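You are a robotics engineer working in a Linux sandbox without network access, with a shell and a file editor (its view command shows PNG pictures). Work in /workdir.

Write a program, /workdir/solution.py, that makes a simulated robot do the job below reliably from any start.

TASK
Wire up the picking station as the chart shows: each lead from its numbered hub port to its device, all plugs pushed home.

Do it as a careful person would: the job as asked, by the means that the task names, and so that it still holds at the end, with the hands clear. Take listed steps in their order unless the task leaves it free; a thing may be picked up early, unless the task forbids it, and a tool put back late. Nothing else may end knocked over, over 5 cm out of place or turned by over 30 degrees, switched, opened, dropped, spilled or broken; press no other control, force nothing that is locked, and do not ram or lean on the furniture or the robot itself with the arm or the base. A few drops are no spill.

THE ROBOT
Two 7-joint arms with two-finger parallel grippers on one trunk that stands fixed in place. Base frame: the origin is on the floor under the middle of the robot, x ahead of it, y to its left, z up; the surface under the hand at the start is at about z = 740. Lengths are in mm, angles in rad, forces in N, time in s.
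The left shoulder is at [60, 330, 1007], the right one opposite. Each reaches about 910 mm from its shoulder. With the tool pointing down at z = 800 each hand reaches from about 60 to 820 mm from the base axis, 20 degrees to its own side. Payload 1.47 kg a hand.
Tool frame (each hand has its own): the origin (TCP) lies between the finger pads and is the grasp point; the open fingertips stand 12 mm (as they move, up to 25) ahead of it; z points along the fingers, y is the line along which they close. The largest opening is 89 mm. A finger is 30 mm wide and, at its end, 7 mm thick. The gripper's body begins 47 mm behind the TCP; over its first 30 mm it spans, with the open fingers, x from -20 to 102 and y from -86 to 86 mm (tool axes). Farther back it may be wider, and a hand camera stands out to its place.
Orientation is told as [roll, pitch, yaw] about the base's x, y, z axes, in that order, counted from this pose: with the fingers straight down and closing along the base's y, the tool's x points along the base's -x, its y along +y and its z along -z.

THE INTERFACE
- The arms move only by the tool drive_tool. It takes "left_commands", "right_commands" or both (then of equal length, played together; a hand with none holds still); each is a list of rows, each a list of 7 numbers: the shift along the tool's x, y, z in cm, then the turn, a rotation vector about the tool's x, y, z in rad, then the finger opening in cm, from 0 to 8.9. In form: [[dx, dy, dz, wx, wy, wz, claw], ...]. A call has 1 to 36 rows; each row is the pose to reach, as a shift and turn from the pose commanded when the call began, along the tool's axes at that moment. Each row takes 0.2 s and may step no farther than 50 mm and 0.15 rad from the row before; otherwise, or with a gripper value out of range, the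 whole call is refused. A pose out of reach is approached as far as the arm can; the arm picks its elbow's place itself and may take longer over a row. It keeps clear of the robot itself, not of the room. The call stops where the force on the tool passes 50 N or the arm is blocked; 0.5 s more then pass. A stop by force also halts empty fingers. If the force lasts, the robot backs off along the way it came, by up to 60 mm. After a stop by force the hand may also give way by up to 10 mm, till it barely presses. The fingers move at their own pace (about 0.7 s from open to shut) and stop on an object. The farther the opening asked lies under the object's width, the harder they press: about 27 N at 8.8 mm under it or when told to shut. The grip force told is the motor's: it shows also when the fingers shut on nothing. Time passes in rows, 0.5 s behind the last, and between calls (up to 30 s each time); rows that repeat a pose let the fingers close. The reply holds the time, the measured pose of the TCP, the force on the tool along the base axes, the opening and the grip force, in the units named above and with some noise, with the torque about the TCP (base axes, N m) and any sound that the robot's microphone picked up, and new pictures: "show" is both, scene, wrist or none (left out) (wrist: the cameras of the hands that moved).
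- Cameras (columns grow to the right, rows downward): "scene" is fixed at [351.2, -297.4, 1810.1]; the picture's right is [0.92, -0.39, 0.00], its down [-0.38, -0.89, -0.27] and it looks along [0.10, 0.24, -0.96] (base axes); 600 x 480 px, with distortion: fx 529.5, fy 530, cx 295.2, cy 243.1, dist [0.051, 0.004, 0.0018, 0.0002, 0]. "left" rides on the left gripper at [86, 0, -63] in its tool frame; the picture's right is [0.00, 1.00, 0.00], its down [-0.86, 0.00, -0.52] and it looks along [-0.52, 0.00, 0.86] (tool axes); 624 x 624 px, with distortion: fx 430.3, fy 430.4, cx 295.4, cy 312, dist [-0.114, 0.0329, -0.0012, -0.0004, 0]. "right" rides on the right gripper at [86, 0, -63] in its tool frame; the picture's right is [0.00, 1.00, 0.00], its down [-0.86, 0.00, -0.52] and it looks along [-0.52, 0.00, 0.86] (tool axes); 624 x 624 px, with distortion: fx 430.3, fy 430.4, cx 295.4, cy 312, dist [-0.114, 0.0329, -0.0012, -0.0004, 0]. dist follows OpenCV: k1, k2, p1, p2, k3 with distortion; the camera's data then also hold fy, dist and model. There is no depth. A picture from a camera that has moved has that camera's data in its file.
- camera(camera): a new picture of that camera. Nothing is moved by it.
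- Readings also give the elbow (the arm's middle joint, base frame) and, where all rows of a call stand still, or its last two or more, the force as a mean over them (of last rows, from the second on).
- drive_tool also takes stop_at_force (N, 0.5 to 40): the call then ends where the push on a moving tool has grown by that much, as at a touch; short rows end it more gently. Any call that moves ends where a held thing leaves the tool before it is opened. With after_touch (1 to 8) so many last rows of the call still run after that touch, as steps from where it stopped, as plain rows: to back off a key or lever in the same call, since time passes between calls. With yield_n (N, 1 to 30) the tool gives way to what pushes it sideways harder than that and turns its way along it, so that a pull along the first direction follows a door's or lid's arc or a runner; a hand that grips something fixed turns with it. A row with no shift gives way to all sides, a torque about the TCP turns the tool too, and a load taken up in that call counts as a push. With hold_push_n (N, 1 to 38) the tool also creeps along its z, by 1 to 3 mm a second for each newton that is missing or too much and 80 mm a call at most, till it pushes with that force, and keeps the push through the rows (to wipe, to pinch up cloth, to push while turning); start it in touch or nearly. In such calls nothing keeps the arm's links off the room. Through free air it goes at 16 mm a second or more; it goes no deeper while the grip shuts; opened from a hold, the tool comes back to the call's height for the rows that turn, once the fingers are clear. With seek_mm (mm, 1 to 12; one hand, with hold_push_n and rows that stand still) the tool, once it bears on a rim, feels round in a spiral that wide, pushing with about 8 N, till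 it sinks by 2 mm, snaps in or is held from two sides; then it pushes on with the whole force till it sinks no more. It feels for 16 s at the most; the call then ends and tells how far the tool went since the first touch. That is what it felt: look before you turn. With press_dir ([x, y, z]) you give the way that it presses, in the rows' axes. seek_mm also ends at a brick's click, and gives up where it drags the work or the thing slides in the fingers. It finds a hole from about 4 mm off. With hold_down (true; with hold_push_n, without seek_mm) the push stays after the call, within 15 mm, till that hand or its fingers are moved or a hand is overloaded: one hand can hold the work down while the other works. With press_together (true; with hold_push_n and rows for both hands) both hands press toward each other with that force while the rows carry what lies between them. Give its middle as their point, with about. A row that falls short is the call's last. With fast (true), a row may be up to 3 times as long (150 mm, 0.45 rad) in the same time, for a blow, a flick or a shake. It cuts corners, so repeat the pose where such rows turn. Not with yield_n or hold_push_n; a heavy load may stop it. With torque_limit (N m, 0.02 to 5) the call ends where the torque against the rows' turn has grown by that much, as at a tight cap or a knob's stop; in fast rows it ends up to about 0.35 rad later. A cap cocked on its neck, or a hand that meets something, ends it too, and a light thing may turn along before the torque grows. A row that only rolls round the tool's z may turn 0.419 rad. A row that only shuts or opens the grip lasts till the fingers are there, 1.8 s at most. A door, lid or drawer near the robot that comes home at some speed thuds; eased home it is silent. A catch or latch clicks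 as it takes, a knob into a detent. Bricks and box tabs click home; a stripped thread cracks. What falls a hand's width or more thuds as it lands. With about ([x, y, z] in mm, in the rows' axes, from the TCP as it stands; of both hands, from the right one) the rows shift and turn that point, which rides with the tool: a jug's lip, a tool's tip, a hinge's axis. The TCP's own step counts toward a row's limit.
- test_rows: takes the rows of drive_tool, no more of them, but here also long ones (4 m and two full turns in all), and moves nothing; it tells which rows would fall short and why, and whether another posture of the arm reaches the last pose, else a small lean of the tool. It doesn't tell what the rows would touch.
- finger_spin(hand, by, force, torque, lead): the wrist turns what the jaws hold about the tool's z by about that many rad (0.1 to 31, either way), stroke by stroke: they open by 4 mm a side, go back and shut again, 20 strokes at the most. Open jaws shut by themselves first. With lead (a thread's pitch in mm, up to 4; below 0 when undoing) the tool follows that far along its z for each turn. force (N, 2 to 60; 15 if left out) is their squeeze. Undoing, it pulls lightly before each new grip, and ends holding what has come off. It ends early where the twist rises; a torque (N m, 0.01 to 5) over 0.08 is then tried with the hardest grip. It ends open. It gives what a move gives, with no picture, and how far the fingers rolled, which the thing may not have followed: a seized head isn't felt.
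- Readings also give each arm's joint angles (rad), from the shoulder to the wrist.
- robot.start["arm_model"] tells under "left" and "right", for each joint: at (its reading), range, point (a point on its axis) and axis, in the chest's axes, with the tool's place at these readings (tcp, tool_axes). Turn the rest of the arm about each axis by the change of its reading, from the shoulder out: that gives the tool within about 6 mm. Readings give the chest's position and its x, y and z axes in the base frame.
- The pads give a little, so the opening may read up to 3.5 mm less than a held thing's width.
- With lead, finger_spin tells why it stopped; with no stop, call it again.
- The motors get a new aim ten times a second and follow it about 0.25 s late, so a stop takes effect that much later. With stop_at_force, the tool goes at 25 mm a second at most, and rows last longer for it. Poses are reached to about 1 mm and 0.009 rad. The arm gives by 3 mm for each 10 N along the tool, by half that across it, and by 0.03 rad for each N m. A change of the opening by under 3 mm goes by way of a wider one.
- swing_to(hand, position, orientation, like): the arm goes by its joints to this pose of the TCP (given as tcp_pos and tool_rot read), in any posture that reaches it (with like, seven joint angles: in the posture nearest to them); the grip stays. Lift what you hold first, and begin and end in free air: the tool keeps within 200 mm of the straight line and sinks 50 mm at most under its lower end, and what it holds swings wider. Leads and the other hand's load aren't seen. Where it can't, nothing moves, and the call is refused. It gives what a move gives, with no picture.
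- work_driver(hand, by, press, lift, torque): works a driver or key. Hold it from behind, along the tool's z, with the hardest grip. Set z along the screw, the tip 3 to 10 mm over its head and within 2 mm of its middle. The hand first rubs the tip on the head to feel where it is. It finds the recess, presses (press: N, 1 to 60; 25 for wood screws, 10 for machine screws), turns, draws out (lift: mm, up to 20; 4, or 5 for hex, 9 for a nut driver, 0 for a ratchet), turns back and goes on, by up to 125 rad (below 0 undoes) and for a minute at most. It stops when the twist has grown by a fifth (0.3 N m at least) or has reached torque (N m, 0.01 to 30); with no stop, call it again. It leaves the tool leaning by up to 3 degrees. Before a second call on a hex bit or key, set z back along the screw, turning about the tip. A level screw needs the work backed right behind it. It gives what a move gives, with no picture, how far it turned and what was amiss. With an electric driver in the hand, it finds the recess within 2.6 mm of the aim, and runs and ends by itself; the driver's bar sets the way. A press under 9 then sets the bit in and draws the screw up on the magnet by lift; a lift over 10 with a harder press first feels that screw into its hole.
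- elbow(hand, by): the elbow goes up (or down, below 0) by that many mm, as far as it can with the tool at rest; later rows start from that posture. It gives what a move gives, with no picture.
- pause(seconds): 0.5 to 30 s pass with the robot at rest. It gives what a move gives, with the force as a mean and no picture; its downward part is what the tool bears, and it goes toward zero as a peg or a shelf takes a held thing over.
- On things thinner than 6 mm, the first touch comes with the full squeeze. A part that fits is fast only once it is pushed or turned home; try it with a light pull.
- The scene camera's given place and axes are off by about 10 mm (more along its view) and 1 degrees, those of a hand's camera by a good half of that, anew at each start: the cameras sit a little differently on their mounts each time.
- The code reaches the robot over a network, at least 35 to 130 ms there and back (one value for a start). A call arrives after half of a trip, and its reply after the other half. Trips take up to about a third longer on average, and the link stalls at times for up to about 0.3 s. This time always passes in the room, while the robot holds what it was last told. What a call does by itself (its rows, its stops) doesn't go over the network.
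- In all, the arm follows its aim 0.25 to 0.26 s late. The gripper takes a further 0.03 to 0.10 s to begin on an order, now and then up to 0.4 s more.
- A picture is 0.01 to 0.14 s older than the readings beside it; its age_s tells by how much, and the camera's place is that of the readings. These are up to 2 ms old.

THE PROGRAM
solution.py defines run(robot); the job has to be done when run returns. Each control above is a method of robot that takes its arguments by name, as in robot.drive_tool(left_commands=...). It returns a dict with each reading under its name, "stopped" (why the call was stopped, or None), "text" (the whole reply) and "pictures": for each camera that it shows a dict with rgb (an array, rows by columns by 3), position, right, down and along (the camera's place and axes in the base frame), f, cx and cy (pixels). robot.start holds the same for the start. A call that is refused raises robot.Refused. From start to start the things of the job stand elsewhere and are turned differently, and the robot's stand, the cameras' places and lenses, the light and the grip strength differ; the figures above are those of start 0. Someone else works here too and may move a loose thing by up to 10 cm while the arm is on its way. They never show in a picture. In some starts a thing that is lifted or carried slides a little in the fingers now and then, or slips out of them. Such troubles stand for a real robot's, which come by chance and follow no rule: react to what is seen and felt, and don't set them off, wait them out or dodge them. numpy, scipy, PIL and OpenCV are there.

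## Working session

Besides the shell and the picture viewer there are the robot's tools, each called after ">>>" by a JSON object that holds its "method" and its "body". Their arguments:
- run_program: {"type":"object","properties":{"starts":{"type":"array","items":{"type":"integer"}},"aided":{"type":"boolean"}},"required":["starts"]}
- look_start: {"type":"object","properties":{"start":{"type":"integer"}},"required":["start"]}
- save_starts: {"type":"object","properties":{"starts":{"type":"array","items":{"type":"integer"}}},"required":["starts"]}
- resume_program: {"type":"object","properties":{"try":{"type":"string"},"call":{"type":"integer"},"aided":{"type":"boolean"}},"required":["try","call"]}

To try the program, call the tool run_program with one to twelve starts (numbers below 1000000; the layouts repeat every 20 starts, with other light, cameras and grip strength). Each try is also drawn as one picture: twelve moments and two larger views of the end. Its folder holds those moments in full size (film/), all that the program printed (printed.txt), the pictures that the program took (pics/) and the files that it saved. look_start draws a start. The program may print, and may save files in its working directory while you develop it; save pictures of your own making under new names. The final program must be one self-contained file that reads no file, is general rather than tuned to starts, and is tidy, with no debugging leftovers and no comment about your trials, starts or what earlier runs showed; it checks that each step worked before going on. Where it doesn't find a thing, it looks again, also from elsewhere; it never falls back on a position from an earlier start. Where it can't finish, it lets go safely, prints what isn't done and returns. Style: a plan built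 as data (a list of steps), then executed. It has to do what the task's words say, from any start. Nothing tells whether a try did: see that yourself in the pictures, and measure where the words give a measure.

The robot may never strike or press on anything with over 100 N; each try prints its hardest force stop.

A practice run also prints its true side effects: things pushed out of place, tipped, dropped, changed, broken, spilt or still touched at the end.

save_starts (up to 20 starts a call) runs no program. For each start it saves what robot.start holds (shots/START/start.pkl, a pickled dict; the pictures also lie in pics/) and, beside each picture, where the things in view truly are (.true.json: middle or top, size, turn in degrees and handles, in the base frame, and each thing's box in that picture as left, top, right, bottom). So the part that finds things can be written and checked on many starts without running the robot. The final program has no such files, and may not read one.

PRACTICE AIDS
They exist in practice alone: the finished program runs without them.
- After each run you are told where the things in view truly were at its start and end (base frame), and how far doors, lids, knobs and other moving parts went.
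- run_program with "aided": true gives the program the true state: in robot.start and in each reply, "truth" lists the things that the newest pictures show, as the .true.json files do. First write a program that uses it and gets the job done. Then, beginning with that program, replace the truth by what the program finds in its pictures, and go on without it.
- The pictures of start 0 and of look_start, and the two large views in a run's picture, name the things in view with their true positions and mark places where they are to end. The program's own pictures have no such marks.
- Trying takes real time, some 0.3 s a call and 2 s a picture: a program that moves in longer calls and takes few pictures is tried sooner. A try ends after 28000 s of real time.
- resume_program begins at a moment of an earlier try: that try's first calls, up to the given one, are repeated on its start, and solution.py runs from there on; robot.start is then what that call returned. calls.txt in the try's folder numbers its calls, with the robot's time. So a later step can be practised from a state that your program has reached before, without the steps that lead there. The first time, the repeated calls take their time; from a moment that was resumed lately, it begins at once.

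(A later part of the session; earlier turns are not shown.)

>>> {"method": "run_program", "body": {"starts": [172,192,212,165,166,185,186,168]}}

```text
start 172: the program ran to its end; ended at 958 s after 350 calls; force stops 0; side effects: none; picture: runs/039_start172/film.png
truly, at the start (base frame, mm): blue lead middle [376.0, 194.0, 742.0]; blue plug middle [285.0, 114.0, 746.0], turned 144.0 degrees; blue plug middle [320.0, 87.0, 746.0], turned 142.0 degrees; red lead middle [389.0, 269.0, 745.0]; red plug middle [425.0, 151.0, 747.0], turned -152.0 degrees; red plug middle [476.0, 183.0, 747.0], turned -146.0 degrees; green lead middle [378.0, -100.0, 742.0]; green plug middle [322.0, -211.0, 746.0], turned 169.0 degrees; green plug middle [378.0, -224.0, 747.0], turned 167.0 degrees; orange lead middle [402.0, -118.0, 743.0]; orange plug middle [421.0, 2.0, 747.0], turned -20.0 degrees; orange plug middle [461.0, -14.0, 746.0], turned -23.0 degrees; white lead middle [281.0, -418.0, 742.0]; white plug middle [296.0, -296.0, 746.0], turned -17.0 degrees; white plug middle [338.0, -309.0, 746.0], turned -17.0 degrees; yellow lead middle [422.0, -425.0, 742.0]
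truly, at the end (base frame, mm): blue lead middle [466.0, 128.0, 768.0]; blue plug middle [530.0, -31.0, 785.0], turned -90.0 degrees; blue plug middle [530.0, 285.0, 785.0], turned -89.0 degrees; red lead middle [446.0, 123.0, 763.0]; red plug middle [531.0, 15.0, 785.0], turned -90.0 degrees; red plug middle [530.0, 195.0, 785.0], turned -90.0 degrees; green lead middle [462.0, 52.0, 767.0]; green plug middle [532.0, -77.0, 785.0], turned -90.0 degrees; green plug middle [532.0, 105.0, 785.0], turned -90.0 degrees; orange lead middle [420.0, -221.0, 762.0]; orange plug middle [530.0, -168.0, 785.0], turned -92.0 degrees; orange plug middle [531.0, -305.0, 785.0], turned -90.0 degrees; white lead middle [436.0, -259.0, 768.0]; white plug middle [533.0, -123.0, 785.0], turned -90.0 degrees; white plug middle [533.0, -395.0, 785.0], turned -90.0 degrees; yellow lead middle [438.0, -350.0, 763.0]
8, 6.5]r0.00p0.00h-135m0.15 gr[-239.2, -114.6, 6.5]r0.00p0.00h-144m0.20
  close #275 gr[-238.9, -115.4, 6.5]r0.00p0.00h-143m0.12 gr[-239.9, -86.5, 6.5]r0.00p0.00h-134m0.14
  followed 275 {'white': [178, 320], 'orange': [240]} 18.7
  tug 14.7 left [-128.47  -50.2    25.6 ] [-133.21  293.1    39.6 ] -2.852830999016381
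  pinched [ 0.03  1.18 -0.43  0.   -0.   -0.  ] 3.5 [-0.13 -0.08  0.4 ]
  tugged [-1.05 -0.71 -0.93  0.    0.    0.  ] 3.5 [ 1.  -1.7  0.3]
  swing left [ 380.4   511.6  1079.2     0.     -0.      3.14] [-2.27  0.82  2.24  2.04 -0.61  1.67  0.08]
  overview #289 gr[-128.1, 24.2, 6.5]r0.00p0.00h-71m0.15
  close #292 gr[-126.8, 23.1, 6.5]r0.00p0.00h-71m0.11
  followed 292 None 18.7
  grip ARM LINK left sides (-6.5, 0) 27.0 [416.06 -69.98 767.53   0.     0.     1.91] 1.53 3.02 True
  gripped [ 0.14 -0.12  0.27 -0.    0.    0.01] 17.1 [ 0.2  -0.02 -0.17]
   heard 304 snap
  pushed [-1.22 -0.84  0.   -0.01 -0.01  0.  ] [-0.9  0.3  0.7] snap True
  overview #310 gr[-259.6, 305.1, 6.5]r0.00p0.00h171m0.12
  close #313 gr[-260.3, 305.7, 6.5]r0.00p0.00h170m0.10
  followed 313 {'red': [139, 187, 354], 'blue': [202, 347]} 37.2
  grip HUB 3 left sides (-6.5, 0) 27.0 [290.8  205.04 767.53   0.     0.     2.97] 1.12 2.94 True
  gripped [-0.5  -0.34  0.07 -0.    0.    0.  ] 16.9 [ 0.08 -0.08 -0.11]
   heard 324 snap
  pushed [-0.6  -0.82  0.4  -0.    0.01 -0.01] [-1.3  1.6  0.9] snap True
== inspect () call 326 t 891.2
  inspect {'BIN CAMERA': np.float64(-1.0), 'GRIPPER DRIVE': np.float64(-1.0), 'ARM LINK': np.float64(-1.0)} 328
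  inspect {'HUB 1': np.float64(0.75), 'HUB 2': np.float64(0.0), 'HUB 3': np.float64(-0.5)} 330
  pressed again HUB 1 [ 0.9  -0.4   0.   -0.01 -0.01 -0.  ] [-0.1  1.3  1.7]
  inspect {'HUB 6': np.float64(0.25), 'HUB 5': np.float64(0.5), 'HUB 4': np.float64(0.5)} 341
  inspect {'SIGNAL LAMP': np.float64(0.25), 'FORCE SENSOR': np.float64(0.25), 'WRIST CAMERA': np.float64(0.5)} 342
== inspect () call 342 t 937.4
  inspect {'BIN CAMERA': np.float64(-0.75), 'GRIPPER DRIVE': np.float64(-0.5), 'ARM LINK': np.float64(-1.0)} 344
  inspect {'HUB 1': np.float64(0.25), 'HUB 2': np.float64(0.0), 'HUB 3': np.float64(-0.25)} 346
  inspect {'HUB 6': np.float64(0.25), 'HUB 5': np.float64(0.5), 'HUB 4': np.float64(0.25)} 347
  inspect {'SIGNAL LAMP': np.float64(0.25), 'FORCE SENSOR': np.float64(0.25), 'WRIST CAMERA': np.float64(0.25)} 348
== inspect () call 348 t 952.1
== inspect () call 348 t 952.1
== park () call 348 t 952.1
== end () call 350 t 957.9

start 192: the program ran to its end; ended at 990 s after 358 calls; force stops 0; side effects: none; picture: runs/039_start192/film.png
truly, at the start (base frame, mm): blue lead middle [376.0, 194.0, 742.0]; blue plug middle [285.0, 114.0, 746.0], turned 144.0 degrees; blue plug middle [320.0, 87.0, 746.0], turned 142.0 degrees; red lead middle [389.0, 268.0, 745.0]; red plug middle [426.0, 151.0, 747.0], turned -152.0 degrees; red plug middle [476.0, 183.0, 747.0], turned -146.0 degrees; green lead middle [378.0, -100.0, 742.0]; green plug middle [322.0, -211.0, 746.0], turned 169.0 degrees; green plug middle [377.0, -224.0, 747.0], turned 167.0 degrees; orange lead middle [402.0, -118.0, 743.0]; orange plug middle [421.0, 2.0, 747.0], turned -20.0 degrees; orange plug middle [461.0, -15.0, 746.0], turned -23.0 degrees; white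 lead middle [281.0, -419.0, 742.0]; white plug middle [296.0, -296.0, 746.0], turned -17.0 degrees; white plug middle [338.0, -310.0, 746.0], turned -17.0 degrees; yellow lead middle [422.0, -426.0, 742.0]
truly, at the end (base frame, mm): blue lead middle [462.0, 126.0, 770.0]; blue plug middle [530.0, -31.0, 785.0], turned -91.0 degrees; blue plug middle [530.0, 285.0, 785.0], turned -90.0 degrees; red lead middle [424.0, 117.0, 759.0]; red plug middle [531.0, 15.0, 785.0], turned -90.0 degrees; red plug middle [531.0, 195.0, 785.0], turned -90.0 degrees; green lead middle [471.0, -37.0, 773.0]; green plug middle [532.0, 105.0, 785.0], turned 90.0 degrees; green plug middle [532.0, -77.0, 785.0], turned -90.0 degrees; orange lead middle [434.0, -198.0, 762.0]; orange plug middle [530.0, -169.0, 784.0], turned -91.0 degrees; orange plug middle [530.0, -305.0, 785.0], turned -90.0 degrees; white lead middle [437.0, -259.0, 764.0]; white plug middle [533.0, -123.0, 785.0], turned -90.0 degrees; white plug middle [533.0, -395.0, 785.0], turned -90.0 degrees; yellow lead middle [446.0, -350.0, 757.0]
[214]} 24.9
  grip ARM LINK right sides (-6.5, 0) 27.0 [ 313.73 -160.81  767.56    0.      0.     -0.2 ] 0.76 2.65 True
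  gripped [ 0.07  0.21  0.24  0.01 -0.   -0.  ] 17.2 [-0.18  0.15 -0.01]
   heard 303 snap
  pushed [-0.48  1.23 -0.4   0.01 -0.01 -0.  ] [-2.  -0.5 -0.1] snap True
== inspect () call 305 t 873.6
  swing right [ 379.3  -512.8  1076.3    -0.01    0.     -3.14] [ 2.05  0.42 -2.69  2.09  0.19  1.44 -0.7 ]
  inspect {'BIN CAMERA': np.float64(-0.25), 'GRIPPER DRIVE': np.float64(0.25), 'ARM LINK': np.float64(0.0)} 308
  inspect {'HUB 1': np.float64(-1.5), 'HUB 2': np.float64(-1.5), 'HUB 3': np.float64(-1.25)} 310
  inspect {'HUB 6': np.float64(1.0), 'HUB 5': np.float64(-0.5), 'HUB 4': np.float64(-0.5)} 311
  pressed again HUB 6 [ 2.3   0.1   0.    0.01 -0.01  0.  ] [-0.7 -0.4 -0.3]
  inspect {'SIGNAL LAMP': np.float64(-0.5), 'FORCE SENSOR': np.float64(-1.0), 'WRIST CAMERA': np.float64(-0.75)} 321
== inspect () call 321 t 909.8
  inspect {'BIN CAMERA': np.float64(-0.5), 'GRIPPER DRIVE': np.float64(0.0), 'ARM LINK': np.float64(-0.25)} 323
  inspect {'HUB 1': np.float64(-1.5), 'HUB 2': np.float64(-1.25), 'HUB 3': np.float64(-1.25)} 325
  inspect {'HUB 6': np.float64(-1.0), 'HUB 5': np.float64(-0.5), 'HUB 4': np.float64(4.75)} 326
  pressed again HUB 4 [ 0.2   0.3  -0.1   0.01 -0.    0.  ] [-1.9 -0.5  2. ]
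  inspect {'SIGNAL LAMP': np.float64(-0.5), 'FORCE SENSOR': np.float64(-0.5), 'WRIST CAMERA': np.float64(-0.5)} 335
== inspect () call 335 t 938.6
  inspect {'BIN CAMERA': np.float64(-0.5), 'GRIPPER DRIVE': np.float64(0.25), 'ARM LINK': np.float64(-0.75)} 337
  pressed again GRIPPER DRIVE [ 0.4  -0.1   0.2  -0.   -0.01 -0.  ] [-1.2  0.7  0.2]
  inspect {'HUB 1': np.float64(-1.5), 'HUB 2': np.float64(-1.5), 'HUB 3': np.float64(-1.5)} 348
  inspect {'HUB 6': np.float64(-1.0), 'HUB 5': np.float64(-1.0), 'HUB 4': np.float64(-1.25)} 349
  inspect {'SIGNAL LAMP': np.float64(-0.75), 'FORCE SENSOR': np.float64(-0.75), 'WRIST CAMERA': np.float64(-0.5)} 350
== inspect () call 350 t 969.4
  inspect {'BIN CAMERA': np.float64(0.0), 'GRIPPER DRIVE': np.float64(0.0), 'ARM LINK': np.float64(0.0)} 352
  inspect {'HUB 1': np.float64(-1.5), 'HUB 2': np.float64(-1.25), 'HUB 3': np.float64(-1.5)} 354
  inspect {'HUB 6': np.float64(-1.25), 'HUB 5': np.float64(-0.5), 'HUB 4': np.float64(-0.75)} 355
  inspect {'SIGNAL LAMP': np.float64(-0.5), 'FORCE SENSOR': np.float64(-0.75), 'WRIST CAMERA': np.float64(-0.75)} 356
== park () call 356 t 984.0
== end () call 358 t 989.9

start 212: the program ran to its end; ended at 800 s after 272 calls; force stops 0; side effects: none; picture: runs/039_start212/film.png
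truly, at the start (base frame, mm): blue lead middle [376.0, 194.0, 742.0]; blue plug middle [285.0, 114.0, 746.0], turned 144.0 degrees; blue plug middle [320.0, 87.0, 746.0], turned 142.0 degrees; red lead middle [389.0, 269.0, 745.0]; red plug middle [425.0, 151.0, 747.0], turned -152.0 degrees; red plug middle [476.0, 183.0, 747.0], turned -146.0 degrees; green lead middle [378.0, -100.0, 742.0]; green plug middle [322.0, -211.0, 746.0], turned 169.0 degrees; green plug middle [378.0, -224.0, 747.0], turned 167.0 degrees; orange lead middle [402.0, -118.0, 743.0]; orange plug middle [421.0, 2.0, 747.0], turned -20.0 degrees; orange plug middle [461.0, -14.0, 746.0], turned -23.0 degrees; white lead middle [281.0, -418.0, 742.0]; white plug middle [296.0, -296.0, 746.0], turned -17.0 degrees; white plug middle [338.0, -309.0, 746.0], turned -17.0 degrees; yellow lead middle [422.0, -425.0, 742.0]
truly, at the end (base frame, mm): blue lead middle [460.0, 128.0, 770.0]; blue plug middle [530.0, -31.0, 785.0], turned -90.0 degrees; blue plug middle [530.0, 285.0, 785.0], turned -90.0 degrees; red lead middle [435.0, 139.0, 762.0]; red plug middle [530.0, 16.0, 785.0], turned -93.0 degrees; red plug middle [531.0, 195.0, 785.0], turned -90.0 degrees; green lead middle [422.0, 16.0, 762.0]; green plug middle [533.0, -77.0, 785.0], turned -90.0 degrees; green plug middle [532.0, 105.0, 785.0], turned -90.0 degrees; orange lead middle [420.0, -221.0, 761.0]; orange plug middle [531.0, -169.0, 785.0], turned -90.0 degrees; orange plug middle [531.0, -305.0, 785.0], turned -90.0 degrees; white lead middle [436.0, -259.0, 768.0]; white plug middle [533.0, -123.0, 785.0], turned -90.0 degrees; white plug middle [533.0, -395.0, 785.0], turned -90.0 degrees; yellow lead middle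 [438.0, -350.0, 762.0]
eft sides (-6.5, 0) 27.0 [291.37 123.94 767.65   0.     0.     1.11] 0.78 2.51 True
  gripped [-0.17  0.16  0.05  0.    0.   -0.  ] 16.9 [-0.06  0.35  0.44]
   heard 210 snap
  pushed [ 1.15  0.43  0.1  -0.   -0.   -0.  ] [-1.2  0.4  0.4] snap True
== make_room ('green',) call 212 t 600.5
  room #213 
== wire ('green', ('HUB 3', 'ARM LINK')) call 213 t 602.3
  swing left [ 380.6   509.9  1079.3     0.      0.01    3.14] [ 0.74 -0.72 -0.86  2.06 -0.52  1.59  0.  ]
  overview #217 gr[-241.4, -79.0, 6.5]r0.00p0.00h-140m0.16 gr[-244.5, -112.5, 6.5]r0.00p0.00h-155m0.16
  close #220 gr[-245.5, -112.8, 6.5]r0.00p0.00h-153m0.11 gr[-242.5, -79.2, 6.5]r0.00p0.00h-138m0.11
  followed 220 {'white': [170, 316], 'orange': [236]} 20.4
  tug 15.9 left [-126.16  -57.58   25.6 ] [-137.38  283.01   39.6 ] -2.8072572809739667
  pinched [ 0.12 -0.63  2.15  0.    0.    0.  ] 1.9 [-0.15  0.35  0.8 ]
  tugged [-0.54 -0.51 -0.85 -0.    0.    0.  ] 1.9 [-0.1 -2.   0.3]
  swing left [ 381.9   510.3  1080.2     0.     -0.      3.14] [-2.25  0.83  2.23  2.03 -0.63  1.68  0.1 ]
  overview #234 gr[-124.5, 14.3, 6.5]r0.00p0.00h-70m0.17
  close #237 gr[-124.0, 13.9, 6.5]r0.00p0.00h-69m0.11
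  followed 237 None 20.4
  grip ARM LINK left sides (-6.5, 0) 27.0 [418.33 -80.59 767.65   0.     0.     1.94] 1.64 3.13 True
  gripped [ 0.17  0.19 -0.65  0.   -0.    0.  ] 17.2 [-0.03 -0.17  0.16]
   heard 246 snap
  pushed [ 2.13  0.49 -0.   -0.01 -0.01 -0.  ] [-0.8  0.1 -1. ] snap True
  overview #252 gr[-256.4, 283.5, 6.5]r0.00p0.00h177m0.15
  close #255 gr[-256.2, 284.4, 6.5]r0.00p0.00h177m0.13
  followed 255 {'red': [102, 176], 'blue': [194, 345]} 31.4
  grip HUB 3 left sides (-6.5, 0) 27.0 [294.75 183.45 767.65   0.     0.    -0.05] 0.67 2.49 True
  gripped [0.55 0.05 0.05 0.01 0.   0.  ] 16.9 [ 0.1  -0.2   0.06]
   heard 263 snap
  pushed [-0.02  0.55 -0.1  -0.   -0.   -0.  ] [-2.2  0.5  0.2] snap True
== inspect () call 265 t 781.2
  inspect {'BIN CAMERA': np.float64(0.25), 'GRIPPER DRIVE': np.float64(0.5), 'ARM LINK': np.float64(0.5)} 266
  inspect {'HUB 1': np.float64(-0.75), 'HUB 2': np.float64(-1.25), 'HUB 3': np.float64(-1.5)} 268
  inspect {'HUB 6': np.float64(-1.0), 'HUB 5': np.float64(-1.25), 'HUB 4': np.float64(-0.75)} 269
  inspect {'SIGNAL LAMP': np.float64(-1.0), 'FORCE SENSOR': np.float64(-1.25), 'WRIST CAMERA': np.float64(-1.25)} 270
== inspect () call 270 t 793.7
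== inspect () call 270 t 793.7
== inspect () call 270 t 793.7
== park () call 270 t 793.7
== end () call 272 t 799.5

start 165: the program ran to its end; ended at 763 s after 279 calls; force stops 0; side effects: none; picture: runs/039_start165/film.png
truly, at the start (base frame, mm): blue lead middle [365.0, 232.0, 743.0]; blue plug middle [318.0, 119.0, 746.0], turned 169.0 degrees; blue plug middle [361.0, 114.0, 746.0], turned 172.0 degrees; red lead middle [417.0, 298.0, 743.0]; red plug middle [435.0, 179.0, 747.0], turned -162.0 degrees; red plug middle [454.0, 186.0, 746.0], turned -170.0 degrees; green lead middle [323.0, 16.0, 742.0]; green plug middle [313.0, -105.0, 746.0], turned -178.0 degrees; green plug middle [344.0, -104.0, 746.0], turned 174.0 degrees; orange lead middle [422.0, -56.0, 742.0]; orange plug middle [460.0, 59.0, 746.0], turned -29.0 degrees; orange plug middle [498.0, 37.0, 746.0], turned -29.0 degrees; white lead middle [346.0, -362.0, 742.0]; white plug middle [293.0, -250.0, 746.0], turned 15.0 degrees; white plug middle [335.0, -239.0, 746.0], turned 15.0 degrees; yellow lead middle [505.0, -426.0, 742.0]
truly, at the end (base frame, mm): blue lead middle [464.0, 176.0, 770.0]; blue plug middle [530.0, 19.0, 785.0], turned -90.0 degrees; blue plug middle [530.0, 335.0, 785.0], turned -89.0 degrees; red lead middle [461.0, 188.0, 759.0]; red plug middle [531.0, 65.0, 785.0], turned -90.0 degrees; red plug middle [531.0, 245.0, 785.0], turned -90.0 degrees; green lead middle [421.0, 63.0, 764.0]; green plug middle [532.0, -27.0, 785.0], turned -90.0 degrees; green plug middle [532.0, 155.0, 785.0], turned -90.0 degrees; orange lead middle [417.0, -187.0, 762.0]; orange plug middle [531.0, -119.0, 785.0], turned -90.0 degrees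; orange plug middle [531.0, -254.0, 785.0], turned -90.0 degrees; white lead middle [436.0, -209.0, 769.0]; white plug middle [533.0, -73.0, 785.0], turned -90.0 degrees; white plug middle [533.0, -345.0, 785.0], turned -90.0 degrees; yellow lead middle [438.0, -300.0, 762.0]
.2    0.17   2.29] 2.85 4.4 True
  gripped [ 0.62 -0.01 -0.   -0.   -0.   -0.  ] 18.0 [-0.15 -0.04  0.14]
   heard 211 snap
  pushed [ 0.28  1.08 -0.33  0.   -0.01  0.01] [-0.4  0.3  0.4] snap True
== make_room ('blue',) call 213 t 571.4
  room #214 gr[-199.9, -48.9, 6.5]r0.00p0.00h-98m0.16 gr[-231.3, -50.2, 6.5]r0.00p0.00h-91m0.21
== wire ('blue', ('HUB 2', 'BIN CAMERA')) call 214 t 573.2
  overview #215 bl[-226.1, 170.4, 6.5]r0.00p0.00h-101m0.14
  close #218 bl[-226.5, 170.0, 6.5]r0.00p0.00h-101m0.13
  followed 218 {} 24.8
  grip HUB 2 left sides (-6.5, 0) 27.0 [318.56 125.81 767.6    0.     0.     1.38] 0.85 2.47 True
  gripped [ 0.74 -0.01  0.2   0.   -0.   -0.  ] 17.3 [-0.15 -0.3  -0.05]
   heard 227 snap
  pushed [ 0.78  0.13 -0.5  -0.   -0.   -0.  ] [ 0.5  0.4 -1.5] snap True
== make_room ('green',) call 229 t 615.6
  room #230 
== wire ('green', ('HUB 3', 'ARM LINK')) call 230 t 617.3
  overview #233 gr[-200.2, -51.7, 6.5]r0.00p0.00h-98m0.12 gr[-231.5, -53.1, 6.5]r0.00p0.00h-90m0.19
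  close #236 gr[-200.5, -52.2, 6.5]r0.00p0.00h-96m0.10 gr[-232.3, -53.6, 6.5]r0.00p0.00h-89m0.12
  followed 236 {} 14.3
  grip ARM LINK left sides (-6.5, 0) 22 [344.71 -92.34 770.06   0.     0.17   1.47] 2.54 3.96 True
  gripped [ 0.29 -0.96  0.34  0.01 -0.   -0.01] 17.2 [-0.39  0.62  2.26]
   heard 249 snap
  pushed [ 1.96  0.37 -0.2  -0.   -0.01  0.  ] [-0.6 -0.3 -0.1] snap True
  swing left [ 380.3   512.4  1080.4     0.      0.01    3.14] [ 0.65 -0.67 -0.83  2.06 -0.47  1.55 -0.06]
  overview #254 gr[-226.2, -33.9, 6.5]r0.00p0.00h-101m0.15
  close #257 gr[-226.4, -34.3, 6.5]r0.00p0.00h-99m0.10
  followed 259 {} 11.4
  grip HUB 3 right sides (-6.5, 0) 27.0 [318.73 -78.34 767.6    0.     0.     1.41] 0.95 2.56 True
  gripped [ 0.07 -0.06 -0.    0.   -0.01 -0.  ] 16.9 [0.   0.16 0.14]
   heard 269 snap
  pushed [ 2.33  0.84 -0.3   0.01 -0.01  0.  ] [-0.4 -0.2 -0.2] snap True
== inspect () call 271 t 740.2
  inspect {'BIN CAMERA': np.float64(-0.25), 'GRIPPER DRIVE': np.float64(-0.25), 'ARM LINK': np.float64(-0.75)} 273
  inspect {'HUB 1': np.float64(-0.25), 'HUB 2': np.float64(0.25), 'HUB 3': np.float64(0.0)} 274
  inspect {'HUB 6': np.float64(-0.75), 'HUB 5': np.float64(-0.5), 'HUB 4': np.float64(-1.0)} 276
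  inspect {'SIGNAL LAMP': np.float64(-0.25), 'FORCE SENSOR': np.float64(-0.5), 'WRIST CAMERA': np.float64(-0.25)} 277
== inspect () call 277 t 756.5
== inspect () call 277 t 756.5
== inspect () call 277 t 756.5
== park () call 277 t 756.5
== end () call 279 t 763.3

start 166: the program ran to its end; ended at 801 s after 300 calls; force stops 0; side effects: none; picture: runs/039_start166/film.png
truly, at the start (base frame, mm): blue lead middle [292.0, 169.0, 744.0]; blue plug middle [233.0, 60.0, 746.0], turned 158.0 degrees; blue plug middle [260.0, 60.0, 746.0], turned 153.0 degrees; red lead middle [353.0, 234.0, 743.0]; red plug middle [335.0, 115.0, 747.0], turned 180.0 degrees; red plug middle [372.0, 116.0, 746.0], turned 180.0 degrees; green lead middle [230.0, -113.0, 742.0]; green plug middle [249.0, -234.0, 746.0], turned -161.0 degrees; green plug middle [291.0, -220.0, 746.0], turned -161.0 degrees; orange lead middle [332.0, -197.0, 742.0]; orange plug middle [333.0, -74.0, 746.0], turned -26.0 degrees; orange plug middle [373.0, -93.0, 746.0], turned -26.0 degrees; white lead middle [312.0, -444.0, 742.0]; white plug middle [266.0, -329.0, 746.0], turned 11.0 degrees; white plug middle [310.0, -321.0, 746.0], turned 11.0 degrees; yellow lead middle [422.0, -388.0, 742.0]
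truly, at the end (base frame, mm): blue lead middle [412.0, 121.0, 773.0]; blue plug middle [480.0, -31.0, 785.0], turned -90.0 degrees; blue plug middle [480.0, 285.0, 785.0], turned -89.0 degrees; red lead middle [402.0, 127.0, 763.0]; red plug middle [481.0, 16.0, 785.0], turned -91.0 degrees; red plug middle [481.0, 195.0, 785.0], turned -90.0 degrees; green lead middle [371.0, 17.0, 763.0]; green plug middle [483.0, -77.0, 785.0], turned -90.0 degrees; green plug middle [482.0, 105.0, 785.0], turned -90.0 degrees; orange lead middle [370.0, -253.0, 762.0]; orange plug middle [481.0, -169.0, 785.0], turned -90.0 degrees; orange plug middle [481.0, -305.0, 785.0], turned -90.0 degrees; white lead middle [386.0, -259.0, 768.0]; white plug middle [483.0, -123.0, 785.0], turned -90.0 degrees; white plug middle [483.0, -395.0, 785.0], turned -90.0 degrees; yellow lead middle [389.0, -356.0, 761.0]
ip HUB 1 left sides (-6.5, 0) 27.0 [368.27 157.58 767.46   0.     0.     1.5 ] 0.92 2.42 True
  gripped [-0.77  0.02  0.34  0.01 -0.01  0.  ] 17.0 [0.24 0.24 0.17]
   heard 236 snap
  pushed [-0.64 -0.6  -0.09 -0.   -0.01 -0.01] [-1.  -1.2 -0.9] snap True
== make_room ('blue',) call 238 t 612.7
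  room #239 gr[-168.7, -14.2, 6.5]r0.00p0.00h-42m0.16
== wire ('blue', ('HUB 2', 'BIN CAMERA')) call 239 t 614.5
  overview #240 bl[-261.5, 81.1, 6.5]r0.00p0.00h-146m0.18
  close #245 bl[-262.3, 81.6, 6.5]r0.00p0.00h-143m0.09
  followed 245 {'red': [238]} 32.0
  grip HUB 2 left sides (-6.5, 0) 27.0 [237.5  -13.9  767.46   0.     0.     0.65] 1.04 2.63 True
  gripped [-0.4  -0.2   0.24  0.    0.   -0.  ] 16.9 [ 0.02 -0.23  0.  ]
   heard 256 snap
  pushed [ 0.37 -0.28  0.1  -0.   -0.01 -0.  ] [-0.9  0.1 -0.9] snap True
== make_room ('green',) call 258 t 673.8
  room #259 
== wire ('green', ('HUB 3', 'ARM LINK')) call 259 t 675.4
  overview #260 gr[-167.7, -14.7, 6.5]r0.00p0.00h-41m0.18 gr[-245.7, -127.2, 6.5]r0.00p0.00h-68m0.19
  swing left [ 382.2   508.2  1081.      0.      0.      3.14] [ 0.83 -0.78 -0.89  2.04 -0.58  1.64  0.07]
  close #265 gr[-168.5, -14.4, 6.5]r0.00p0.00h-38m0.12
  followed 265 {} 12.9
  grip ARM LINK right sides (-6.5, 0) 27.0 [ 320.94 -109.76  767.46    0.      0.      2.47] 0.89 2.65 True
  gripped [ 0.36 -0.84 -0.66 -0.   -0.   -0.  ] 17.4 [-0.23 -0.06  0.1 ]
   heard 275 snap
  pushed [-0.86  0.06  0.1   0.   -0.01  0.  ] [-0.7 -0.8  0.7] snap True
  overview #279 gr[-220.6, -64.7, 6.5]r0.00p0.00h-101m0.15
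  close #282 gr[-220.7, -65.0, 6.5]r0.00p0.00h-100m0.11
  followed 282 {} 15.8
  grip HUB 3 right sides (-6.5, 0) 27.0 [ 274.96 -157.9   767.46    0.      0.      1.4 ] 0.67 2.05 True
  gripped [ 0.64 -0.5  -0.26  0.   -0.    0.01] 16.9 [-0.04 -0.07  0.01]
   heard 290 snap
  pushed [-0.36 -0.    0.2   0.01 -0.01  0.01] [-0.6 -0.7  0.8] snap True
== inspect () call 292 t 775.4
  inspect {'BIN CAMERA': np.float64(-0.5), 'GRIPPER DRIVE': np.float64(-0.5), 'ARM LINK': np.float64(-0.5)} 294
  inspect {'HUB 1': np.float64(-0.5), 'HUB 2': np.float64(-0.25), 'HUB 3': np.float64(-0.75)} 296
  inspect {'HUB 6': np.float64(0.0), 'HUB 5': np.float64(0.25), 'HUB 4': np.float64(0.25)} 297
  inspect {'SIGNAL LAMP': np.float64(-0.5), 'FORCE SENSOR': np.float64(-0.5), 'WRIST CAMERA': np.float64(-0.25)} 298
== inspect () call 298 t 794.6
== inspect () call 298 t 794.6
== inspect () call 298 t 794.6
== park () call 298 t 794.6
== end () call 300 t 800.5

start 185: the program ran to its end; ended at 845 s after 305 calls; force stops 0; side effects: none; picture: runs/039_start185/film.png
truly, at the start (base frame, mm): blue lead middle [365.0, 232.0, 743.0]; blue plug middle [318.0, 119.0, 746.0], turned 169.0 degrees; blue plug middle [361.0, 114.0, 746.0], turned 172.0 degrees; red lead middle [417.0, 298.0, 743.0]; red plug middle [435.0, 179.0, 747.0], turned -162.0 degrees; red plug middle [454.0, 186.0, 746.0], turned -170.0 degrees; green lead middle [323.0, 16.0, 742.0]; green plug middle [313.0, -105.0, 746.0], turned -178.0 degrees; green plug middle [344.0, -104.0, 746.0], turned 174.0 degrees; orange lead middle [422.0, -56.0, 742.0]; orange plug middle [460.0, 59.0, 746.0], turned -29.0 degrees; orange plug middle [498.0, 37.0, 746.0], turned -29.0 degrees; white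 lead middle [346.0, -362.0, 742.0]; white plug middle [293.0, -250.0, 746.0], turned 15.0 degrees; white plug middle [335.0, -239.0, 746.0], turned 15.0 degrees; yellow lead middle [505.0, -426.0, 742.0]
truly, at the end (base frame, mm): blue lead middle [465.0, 177.0, 771.0]; blue plug middle [530.0, 19.0, 785.0], turned -90.0 degrees; red lead middle [462.0, 189.0, 760.0]; red plug middle [531.0, 65.0, 785.0], turned -91.0 degrees; red plug middle [531.0, 245.0, 785.0], turned -90.0 degrees; green lead middle [421.0, 63.0, 764.0]; green plug middle [533.0, -27.0, 785.0], turned -90.0 degrees; green plug middle [532.0, 155.0, 785.0], turned -90.0 degrees; orange lead middle [417.0, -186.0, 762.0]; orange plug middle [530.0, -119.0, 785.0], turned -90.0 degrees; white lead middle [436.0, -208.0, 769.0]; white plug middle [533.0, -73.0, 785.0], turned -90.0 degrees; white plug middle [533.0, -345.0, 785.0], turned -90.0 degrees; yellow lead middle [438.0, -300.0, 763.0]; yellow plug middle [531.0, -435.0, 785.0], turned -90.0 degrees
.6, -52.4, 6.5]r0.00p0.00h-92m0.16
  close #228 gr[-201.1, -52.1, 6.5]r0.00p0.00h-96m0.11 gr[-232.7, -53.4, 6.5]r0.00p0.00h-89m0.13
  followed 228 {} 15.2
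  grip ARM LINK left sides (-6.5, 0) 22 [348.1  -95.45 769.2    0.2    0.     1.47] 2.56 3.98 True
  gripped [ 0.5  -0.45  0.2  -0.   -0.01  0.  ] 18.5 [ 0.19 -0.11  0.5 ]
  squared 18.5
  lay aside at [-181.07  -32.13    6.5 ] 4.6087478091892695 0
  swing left [ 383.    510.   1079.7     0.     -0.01    3.14] [ 0.45 -0.53 -0.72  2.06 -0.34  1.5  -0.18]
  overview #246 gr[-181.3, -32.1, 6.5]r0.00p0.00h-98m0.18 gr[-232.8, -52.3, 6.5]r0.00p0.00h-93m0.22
  close #249 gr[-181.8, -32.9, 6.5]r0.00p0.00h-95m0.12 gr[-232.8, -53.2, 6.5]r0.00p0.00h-89m0.12
  followed 249 {} 14.0
  grip ARM LINK left sides (-6.5, 0) 27.0 [362.71 -75.78 767.82   0.     0.     1.48] 1.43 2.85 True
  gripped [-0.31 -0.52  0.28 -0.    0.   -0.  ] 16.8 [0.16 0.06 0.23]
   heard 261 snap
  pushed [ 0.25 -0.5  -0.4  -0.   -0.   -0.  ] [-2.3 -0.4  2.1] snap True
  overview #265 gr[-230.4, -51.4, 6.5]r0.00p0.00h-101m0.19
  close #268 gr[-230.9, -51.9, 6.5]r0.00p0.00h-99m0.11
  followed 270 {} 13.5
  grip HUB 3 right sides (-6.5, 0) 27.0 [314.05 -94.67 767.82   0.     0.     1.41] 0.9 2.52 True
  gripped [-0.65 -0.23 -0.52  0.    0.   -0.  ] 16.9 [-0.11  0.03  0.01]
   heard 282 snap
  pushed [ 0.96 -0.28 -0.1   0.   -0.01  0.01] [ 0.2 -0.2  0.1] snap True
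== inspect () call 284 t 790.1
  inspect {'BIN CAMERA': np.float64(-1.25), 'GRIPPER DRIVE': np.float64(-1.0), 'ARM LINK': np.float64(-1.5)} 286
  inspect {'HUB 1': np.float64(-0.75), 'HUB 2': np.float64(-0.75), 'HUB 3': np.float64(-1.0)} 287
  inspect {'HUB 6': np.float64(0.0), 'HUB 5': np.float64(-0.25), 'HUB 4': np.float64(0.25)} 289
  inspect {'SIGNAL LAMP': np.float64(0.0), 'FORCE SENSOR': np.float64(0.0), 'WRIST CAMERA': np.float64(1.0)} 290
  pressed again WRIST CAMERA [ 1.1   0.1   0.4   0.   -0.01  0.  ] [-1.6 -0.6  0.3]
== inspect () call 297 t 821.8
  inspect {'BIN CAMERA': np.float64(-1.0), 'GRIPPER DRIVE': np.float64(-0.75), 'ARM LINK': np.float64(-1.5)} 299
  inspect {'HUB 1': np.float64(-1.25), 'HUB 2': np.float64(-1.0), 'HUB 3': np.float64(-1.0)} 300
  inspect {'HUB 6': np.float64(-0.25), 'HUB 5': np.float64(0.0), 'HUB 4': np.float64(0.0)} 302
  inspect {'SIGNAL LAMP': np.float64(-0.5), 'FORCE SENSOR': np.float64(-0.25), 'WRIST CAMERA': np.float64(-0.25)} 303
== inspect () call 303 t 837.7
== inspect () call 303 t 837.7
== park () call 303 t 837.7
== end () call 305 t 844.6

start 186: the program ran to its end; ended at 798 s after 285 calls; force stops 0; side effects: none; picture: runs/039_start186/film.png
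truly, at the start (base frame, mm): blue lead middle [292.0, 169.0, 744.0]; blue plug middle [233.0, 60.0, 746.0], turned 158.0 degrees; blue plug middle [260.0, 60.0, 746.0], turned 153.0 degrees; red lead middle [353.0, 234.0, 743.0]; red plug middle [335.0, 115.0, 747.0], turned 180.0 degrees; red plug middle [372.0, 116.0, 746.0], turned 180.0 degrees; green lead middle [230.0, -113.0, 742.0]; green plug middle [249.0, -234.0, 746.0], turned -161.0 degrees; green plug middle [291.0, -220.0, 746.0], turned -161.0 degrees; orange lead middle [332.0, -197.0, 742.0]; orange plug middle [333.0, -74.0, 746.0], turned -26.0 degrees; orange plug middle [373.0, -93.0, 746.0], turned -26.0 degrees; white lead middle [312.0, -444.0, 742.0]; white plug middle [266.0, -329.0, 746.0], turned 11.0 degrees; white plug middle [310.0, -321.0, 746.0], turned 11.0 degrees; yellow lead middle [422.0, -388.0, 742.0]
truly, at the end (base frame, mm): blue lead middle [412.0, 121.0, 772.0]; blue plug middle [481.0, -31.0, 785.0], turned -90.0 degrees; blue plug middle [480.0, 284.0, 785.0], turned -88.0 degrees; red lead middle [402.0, 128.0, 763.0]; red plug middle [481.0, 16.0, 785.0], turned -91.0 degrees; red plug middle [481.0, 195.0, 785.0], turned -90.0 degrees; green lead middle [371.0, 17.0, 763.0]; green plug middle [482.0, -77.0, 785.0], turned -90.0 degrees; green plug middle [482.0, 105.0, 785.0], turned -90.0 degrees; orange lead middle [370.0, -253.0, 761.0]; orange plug middle [481.0, -169.0, 785.0], turned -90.0 degrees; orange plug middle [481.0, -305.0, 785.0], turned -90.0 degrees; white lead middle [386.0, -259.0, 768.0]; white plug middle [483.0, -123.0, 785.0], turned -90.0 degrees; white plug middle [483.0, -395.0, 785.0], turned -90.0 degrees; yellow lead middle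 [389.0, -356.0, 761.0]
) 27.0 [367.99 157.84 767.38   0.     0.     1.53] 0.92 2.42 True
  gripped [0.41 0.46 0.22 0.   0.   0.01] 17.2 [ 0.04 -0.05  0.05]
   heard 225 snap
  pushed [-0.06  0.12 -0.1  -0.01  0.   -0.  ] [-0.6 -0.7 -0.2] snap True
== make_room ('blue',) call 227 t 618.6
  room #228 gr[-176.4, -0.6, 6.5]r0.00p0.00h-39m0.16 gr[-250.5, -121.1, 6.5]r0.00p0.00h-74m0.37
== wire ('blue', ('HUB 2', 'BIN CAMERA')) call 228 t 620.4
  overview #229 bl[-260.2, 81.3, 6.5]r0.00p0.00h-143m0.17
  close #234 bl[-261.3, 79.6, 6.5]r0.00p0.00h-141m0.08
  followed 234 {'red': [240]} 32.0
  grip HUB 2 left sides (-6.5, 0) 27.0 [237.66 -16.32 767.38   0.     0.     0.69] 1.04 2.64 True
  gripped [ 0.24 -0.08  0.62  0.01  0.   -0.  ] 17.2 [ 0.01  0.12 -0.02]
   heard 244 snap
  pushed [ 1.3   0.12  1.1  -0.   -0.   -0.  ] [-2.8  0.1  2.4] snap True
== make_room ('green',) call 246 t 678.7
  room #247 
== wire ('green', ('HUB 3', 'ARM LINK')) call 247 t 680.5
  swing left [ 379.4   510.1  1080.9     0.      0.      3.14] [ 0.79 -0.76 -0.88  2.05 -0.56  1.63  0.03]
  overview #251 gr[-176.6, -2.6, 6.5]r0.00p0.00h-35m0.12 gr[-246.6, -123.3, 6.5]r0.00p0.00h-63m0.19
  close #254 gr[-176.5, -3.6, 6.5]r0.00p0.00h-35m0.13
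  followed 254 {} 9.5
  grip ARM LINK right sides (-6.5, 0) 27.0 [312.16 -99.87 767.38   0.     0.     2.53] 0.88 2.65 True
  gripped [-0.66  0.07 -0.38 -0.   -0.01 -0.  ] 16.9 [-0.15  0.03  0.22]
   heard 261 snap
  pushed [ 1.07  0.49  0.2   0.01 -0.    0.01] [-0.5 -0.8 -0.2] snap True
  overview #264 gr[-219.8, -58.6, 6.5]r0.00p0.00h-102m0.17
  close #267 gr[-220.7, -59.3, 6.5]r0.00p0.00h-101m0.10
  followed 268 {} 12.1
  grip HUB 3 right sides (-6.5, 0) 27.0 [ 274.48 -153.15  767.38    0.      0.      1.38] 0.67 2.06 True
  gripped [0.02 0.35 0.42 0.   0.   0.01] 17.2 [ 0.29 -0.15 -0.05]
   heard 275 snap
  pushed [ 2.    0.67 -0.   -0.   -0.01 -0.  ] [-1.9  2.1 -0.2] snap True
== inspect () call 277 t 776.2
  inspect {'BIN CAMERA': np.float64(0.0), 'GRIPPER DRIVE': np.float64(-0.25), 'ARM LINK': np.float64(-0.5)} 279
  inspect {'HUB 1': np.float64(-1.0), 'HUB 2': np.float64(-0.75), 'HUB 3': np.float64(-1.0)} 281
  inspect {'HUB 6': np.float64(-0.75), 'HUB 5': np.float64(-0.75), 'HUB 4': np.float64(-0.5)} 282
  inspect {'SIGNAL LAMP': np.float64(-0.75), 'FORCE SENSOR': np.float64(-0.75), 'WRIST CAMERA': np.float64(-0.75)} 283
== inspect () call 283 t 791.9
== inspect () call 283 t 791.9
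== inspect () call 283 t 791.9
== park () call 283 t 791.9
== end () call 285 t 797.5

start 168: the program ran to its end; ended at 747 s after 268 calls; force stops 0; side effects: none; picture: runs/039_start168/film.png
truly, at the start (base frame, mm): blue lead middle [345.0, 163.0, 742.0]; blue plug middle [278.0, 63.0, 746.0], turned 157.0 degrees; blue plug middle [318.0, 45.0, 746.0], turned 157.0 degrees; red lead middle [493.0, 261.0, 742.0]; red plug middle [468.0, 143.0, 746.0], turned 179.0 degrees; red plug middle [512.0, 142.0, 746.0], turned 178.0 degrees; green lead middle [284.0, -83.0, 742.0]; green plug middle [331.0, -197.0, 746.0], turned -147.0 degrees; green plug middle [368.0, -173.0, 746.0], turned -147.0 degrees; orange lead middle [427.0, -74.0, 742.0]; orange plug middle [403.0, 44.0, 746.0], turned 1.0 degrees; orange plug middle [447.0, 45.0, 746.0], turned 1.0 degrees; white lead middle [349.0, -409.0, 742.0]; white plug middle [301.0, -295.0, 746.0], turned 12.0 degrees; white plug middle [344.0, -286.0, 746.0], turned 12.0 degrees; yellow lead middle [456.0, -380.0, 742.0]
truly, at the end (base frame, mm): blue lead middle [450.0, 127.0, 771.0]; blue plug middle [530.0, 285.0, 785.0], turned -90.0 degrees; red lead middle [421.0, 106.0, 761.0]; red plug middle [531.0, 15.0, 785.0], turned -90.0 degrees; red plug middle [531.0, 195.0, 785.0], turned -90.0 degrees; green lead middle [421.0, 16.0, 764.0]; green plug middle [532.0, 105.0, 785.0], turned -90.0 degrees; orange lead middle [418.0, -240.0, 761.0]; orange plug middle [531.0, -305.0, 785.0], turned -90.0 degrees; white lead middle [436.0, -259.0, 769.0]; white plug middle [533.0, -395.0, 785.0], turned -90.0 degrees; yellow lead middle [438.0, -350.0, 763.0]; yellow plug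 middle [531.0, -485.0, 785.0], turned -90.0 degrees
.     1.93] 1.1 2.74 True
  gripped [0.15 0.25 0.62 0.   0.   0.  ] 16.9 [-0.1  -0.01 -0.07]
   heard 207 snap
  pushed [ 0.27  0.3  -0.2  -0.01 -0.01 -0.  ] [-3.6  1.3  2.1] snap True
== make_room ('blue',) call 209 t 564.6
  room #210 gr[-188.9, -42.0, 6.5]r0.00p0.00h-60m0.17 gr[-222.0, -96.8, 6.5]r0.00p0.00h-71m0.33
== wire ('blue', ('HUB 2', 'BIN CAMERA')) call 210 t 566.4
  overview #211 bl[-264.1, 168.5, 6.5]r0.00p0.00h-107m0.19
  close #214 bl[-265.0, 168.3, 6.5]r0.00p0.00h-105m0.13
  followed 215 {} 11.0
  grip HUB 2 left sides (-6.5, 0) 27.0 [280.69  74.38 767.38   0.     0.     1.31] 0.87 2.6 True
  gripped [-0.09  0.32  0.22 -0.    0.   -0.  ] 17.2 [ 0.06 -0.04  0.86]
   heard 224 snap
  pushed [ 0.9   0.29 -0.1  -0.   -0.01  0.  ] [-2.3  0.8 -0.6] snap True
== make_room ('green',) call 226 t 618.0
  room #227 
== wire ('green', ('HUB 3', 'ARM LINK')) call 227 t 619.6
  swing left [ 383.    513.2  1079.9     0.      0.      3.14] [ 0.74 -0.71 -0.88  2.05 -0.52  1.59 -0.01]
  overview #231 gr[-188.1, -43.2, 6.5]r0.00p0.00h-59m0.16 gr[-219.1, -96.3, 6.5]r0.00p0.00h-64m0.18
  close #234 gr[-188.2, -43.6, 6.5]r0.00p0.00h-57m0.11 gr[-219.2, -96.7, 6.5]r0.00p0.00h-62m0.13
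  followed 234 {} 11.4
  grip ARM LINK right sides (-6.5, 0) 27.0 [ 352.14 -138.27  767.38    0.      0.      2.15] 0.91 2.79 True
  gripped [-0.34  0.57  0.22  0.    0.    0.01] 16.7 [ 0.17  0.02 -0.09]
   heard 243 snap
  pushed [ 1.01  0.67 -0.2   0.01 -0.01  0.  ] [-1.5 -0.1 -0.5] snap True
  overview #246 gr[-207.6, -64.3, 6.5]r0.00p0.00h-98m0.16
  close #249 gr[-208.2, -64.5, 6.5]r0.00p0.00h-96m0.12
  followed 250 {} 12.3
  grip HUB 3 right sides (-6.5, 0) 27.0 [ 336.32 -158.03  767.38    0.      0.      1.47] 0.83 2.36 True
  gripped [-0.12  0.13  0.12 -0.   -0.   -0.  ] 17.1 [0.04 0.02 0.35]
   heard 258 snap
  pushed [ 2.86  0.35  0.1   0.01 -0.01  0.  ] [-0.9  0.5  0.7] snap True
== inspect () call 260 t 722.0
  inspect {'BIN CAMERA': np.float64(-0.25), 'GRIPPER DRIVE': np.float64(-0.25), 'ARM LINK': np.float64(-0.25)} 262
  inspect {'HUB 1': np.float64(-0.5), 'HUB 2': np.float64(-1.0), 'HUB 3': np.float64(-1.25)} 264
  inspect {'HUB 6': np.float64(-0.75), 'HUB 5': np.float64(-1.0), 'HUB 4': np.float64(-1.0)} 265
  inspect {'SIGNAL LAMP': np.float64(-1.0), 'FORCE SENSOR': np.float64(-1.0), 'WRIST CAMERA': np.float64(-1.25)} 266
== inspect () call 266 t 741.1
== inspect () call 266 t 741.1
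== inspect () call 266 t 741.1
== park () call 266 t 741.1
== end () call 268 t 747.1
```

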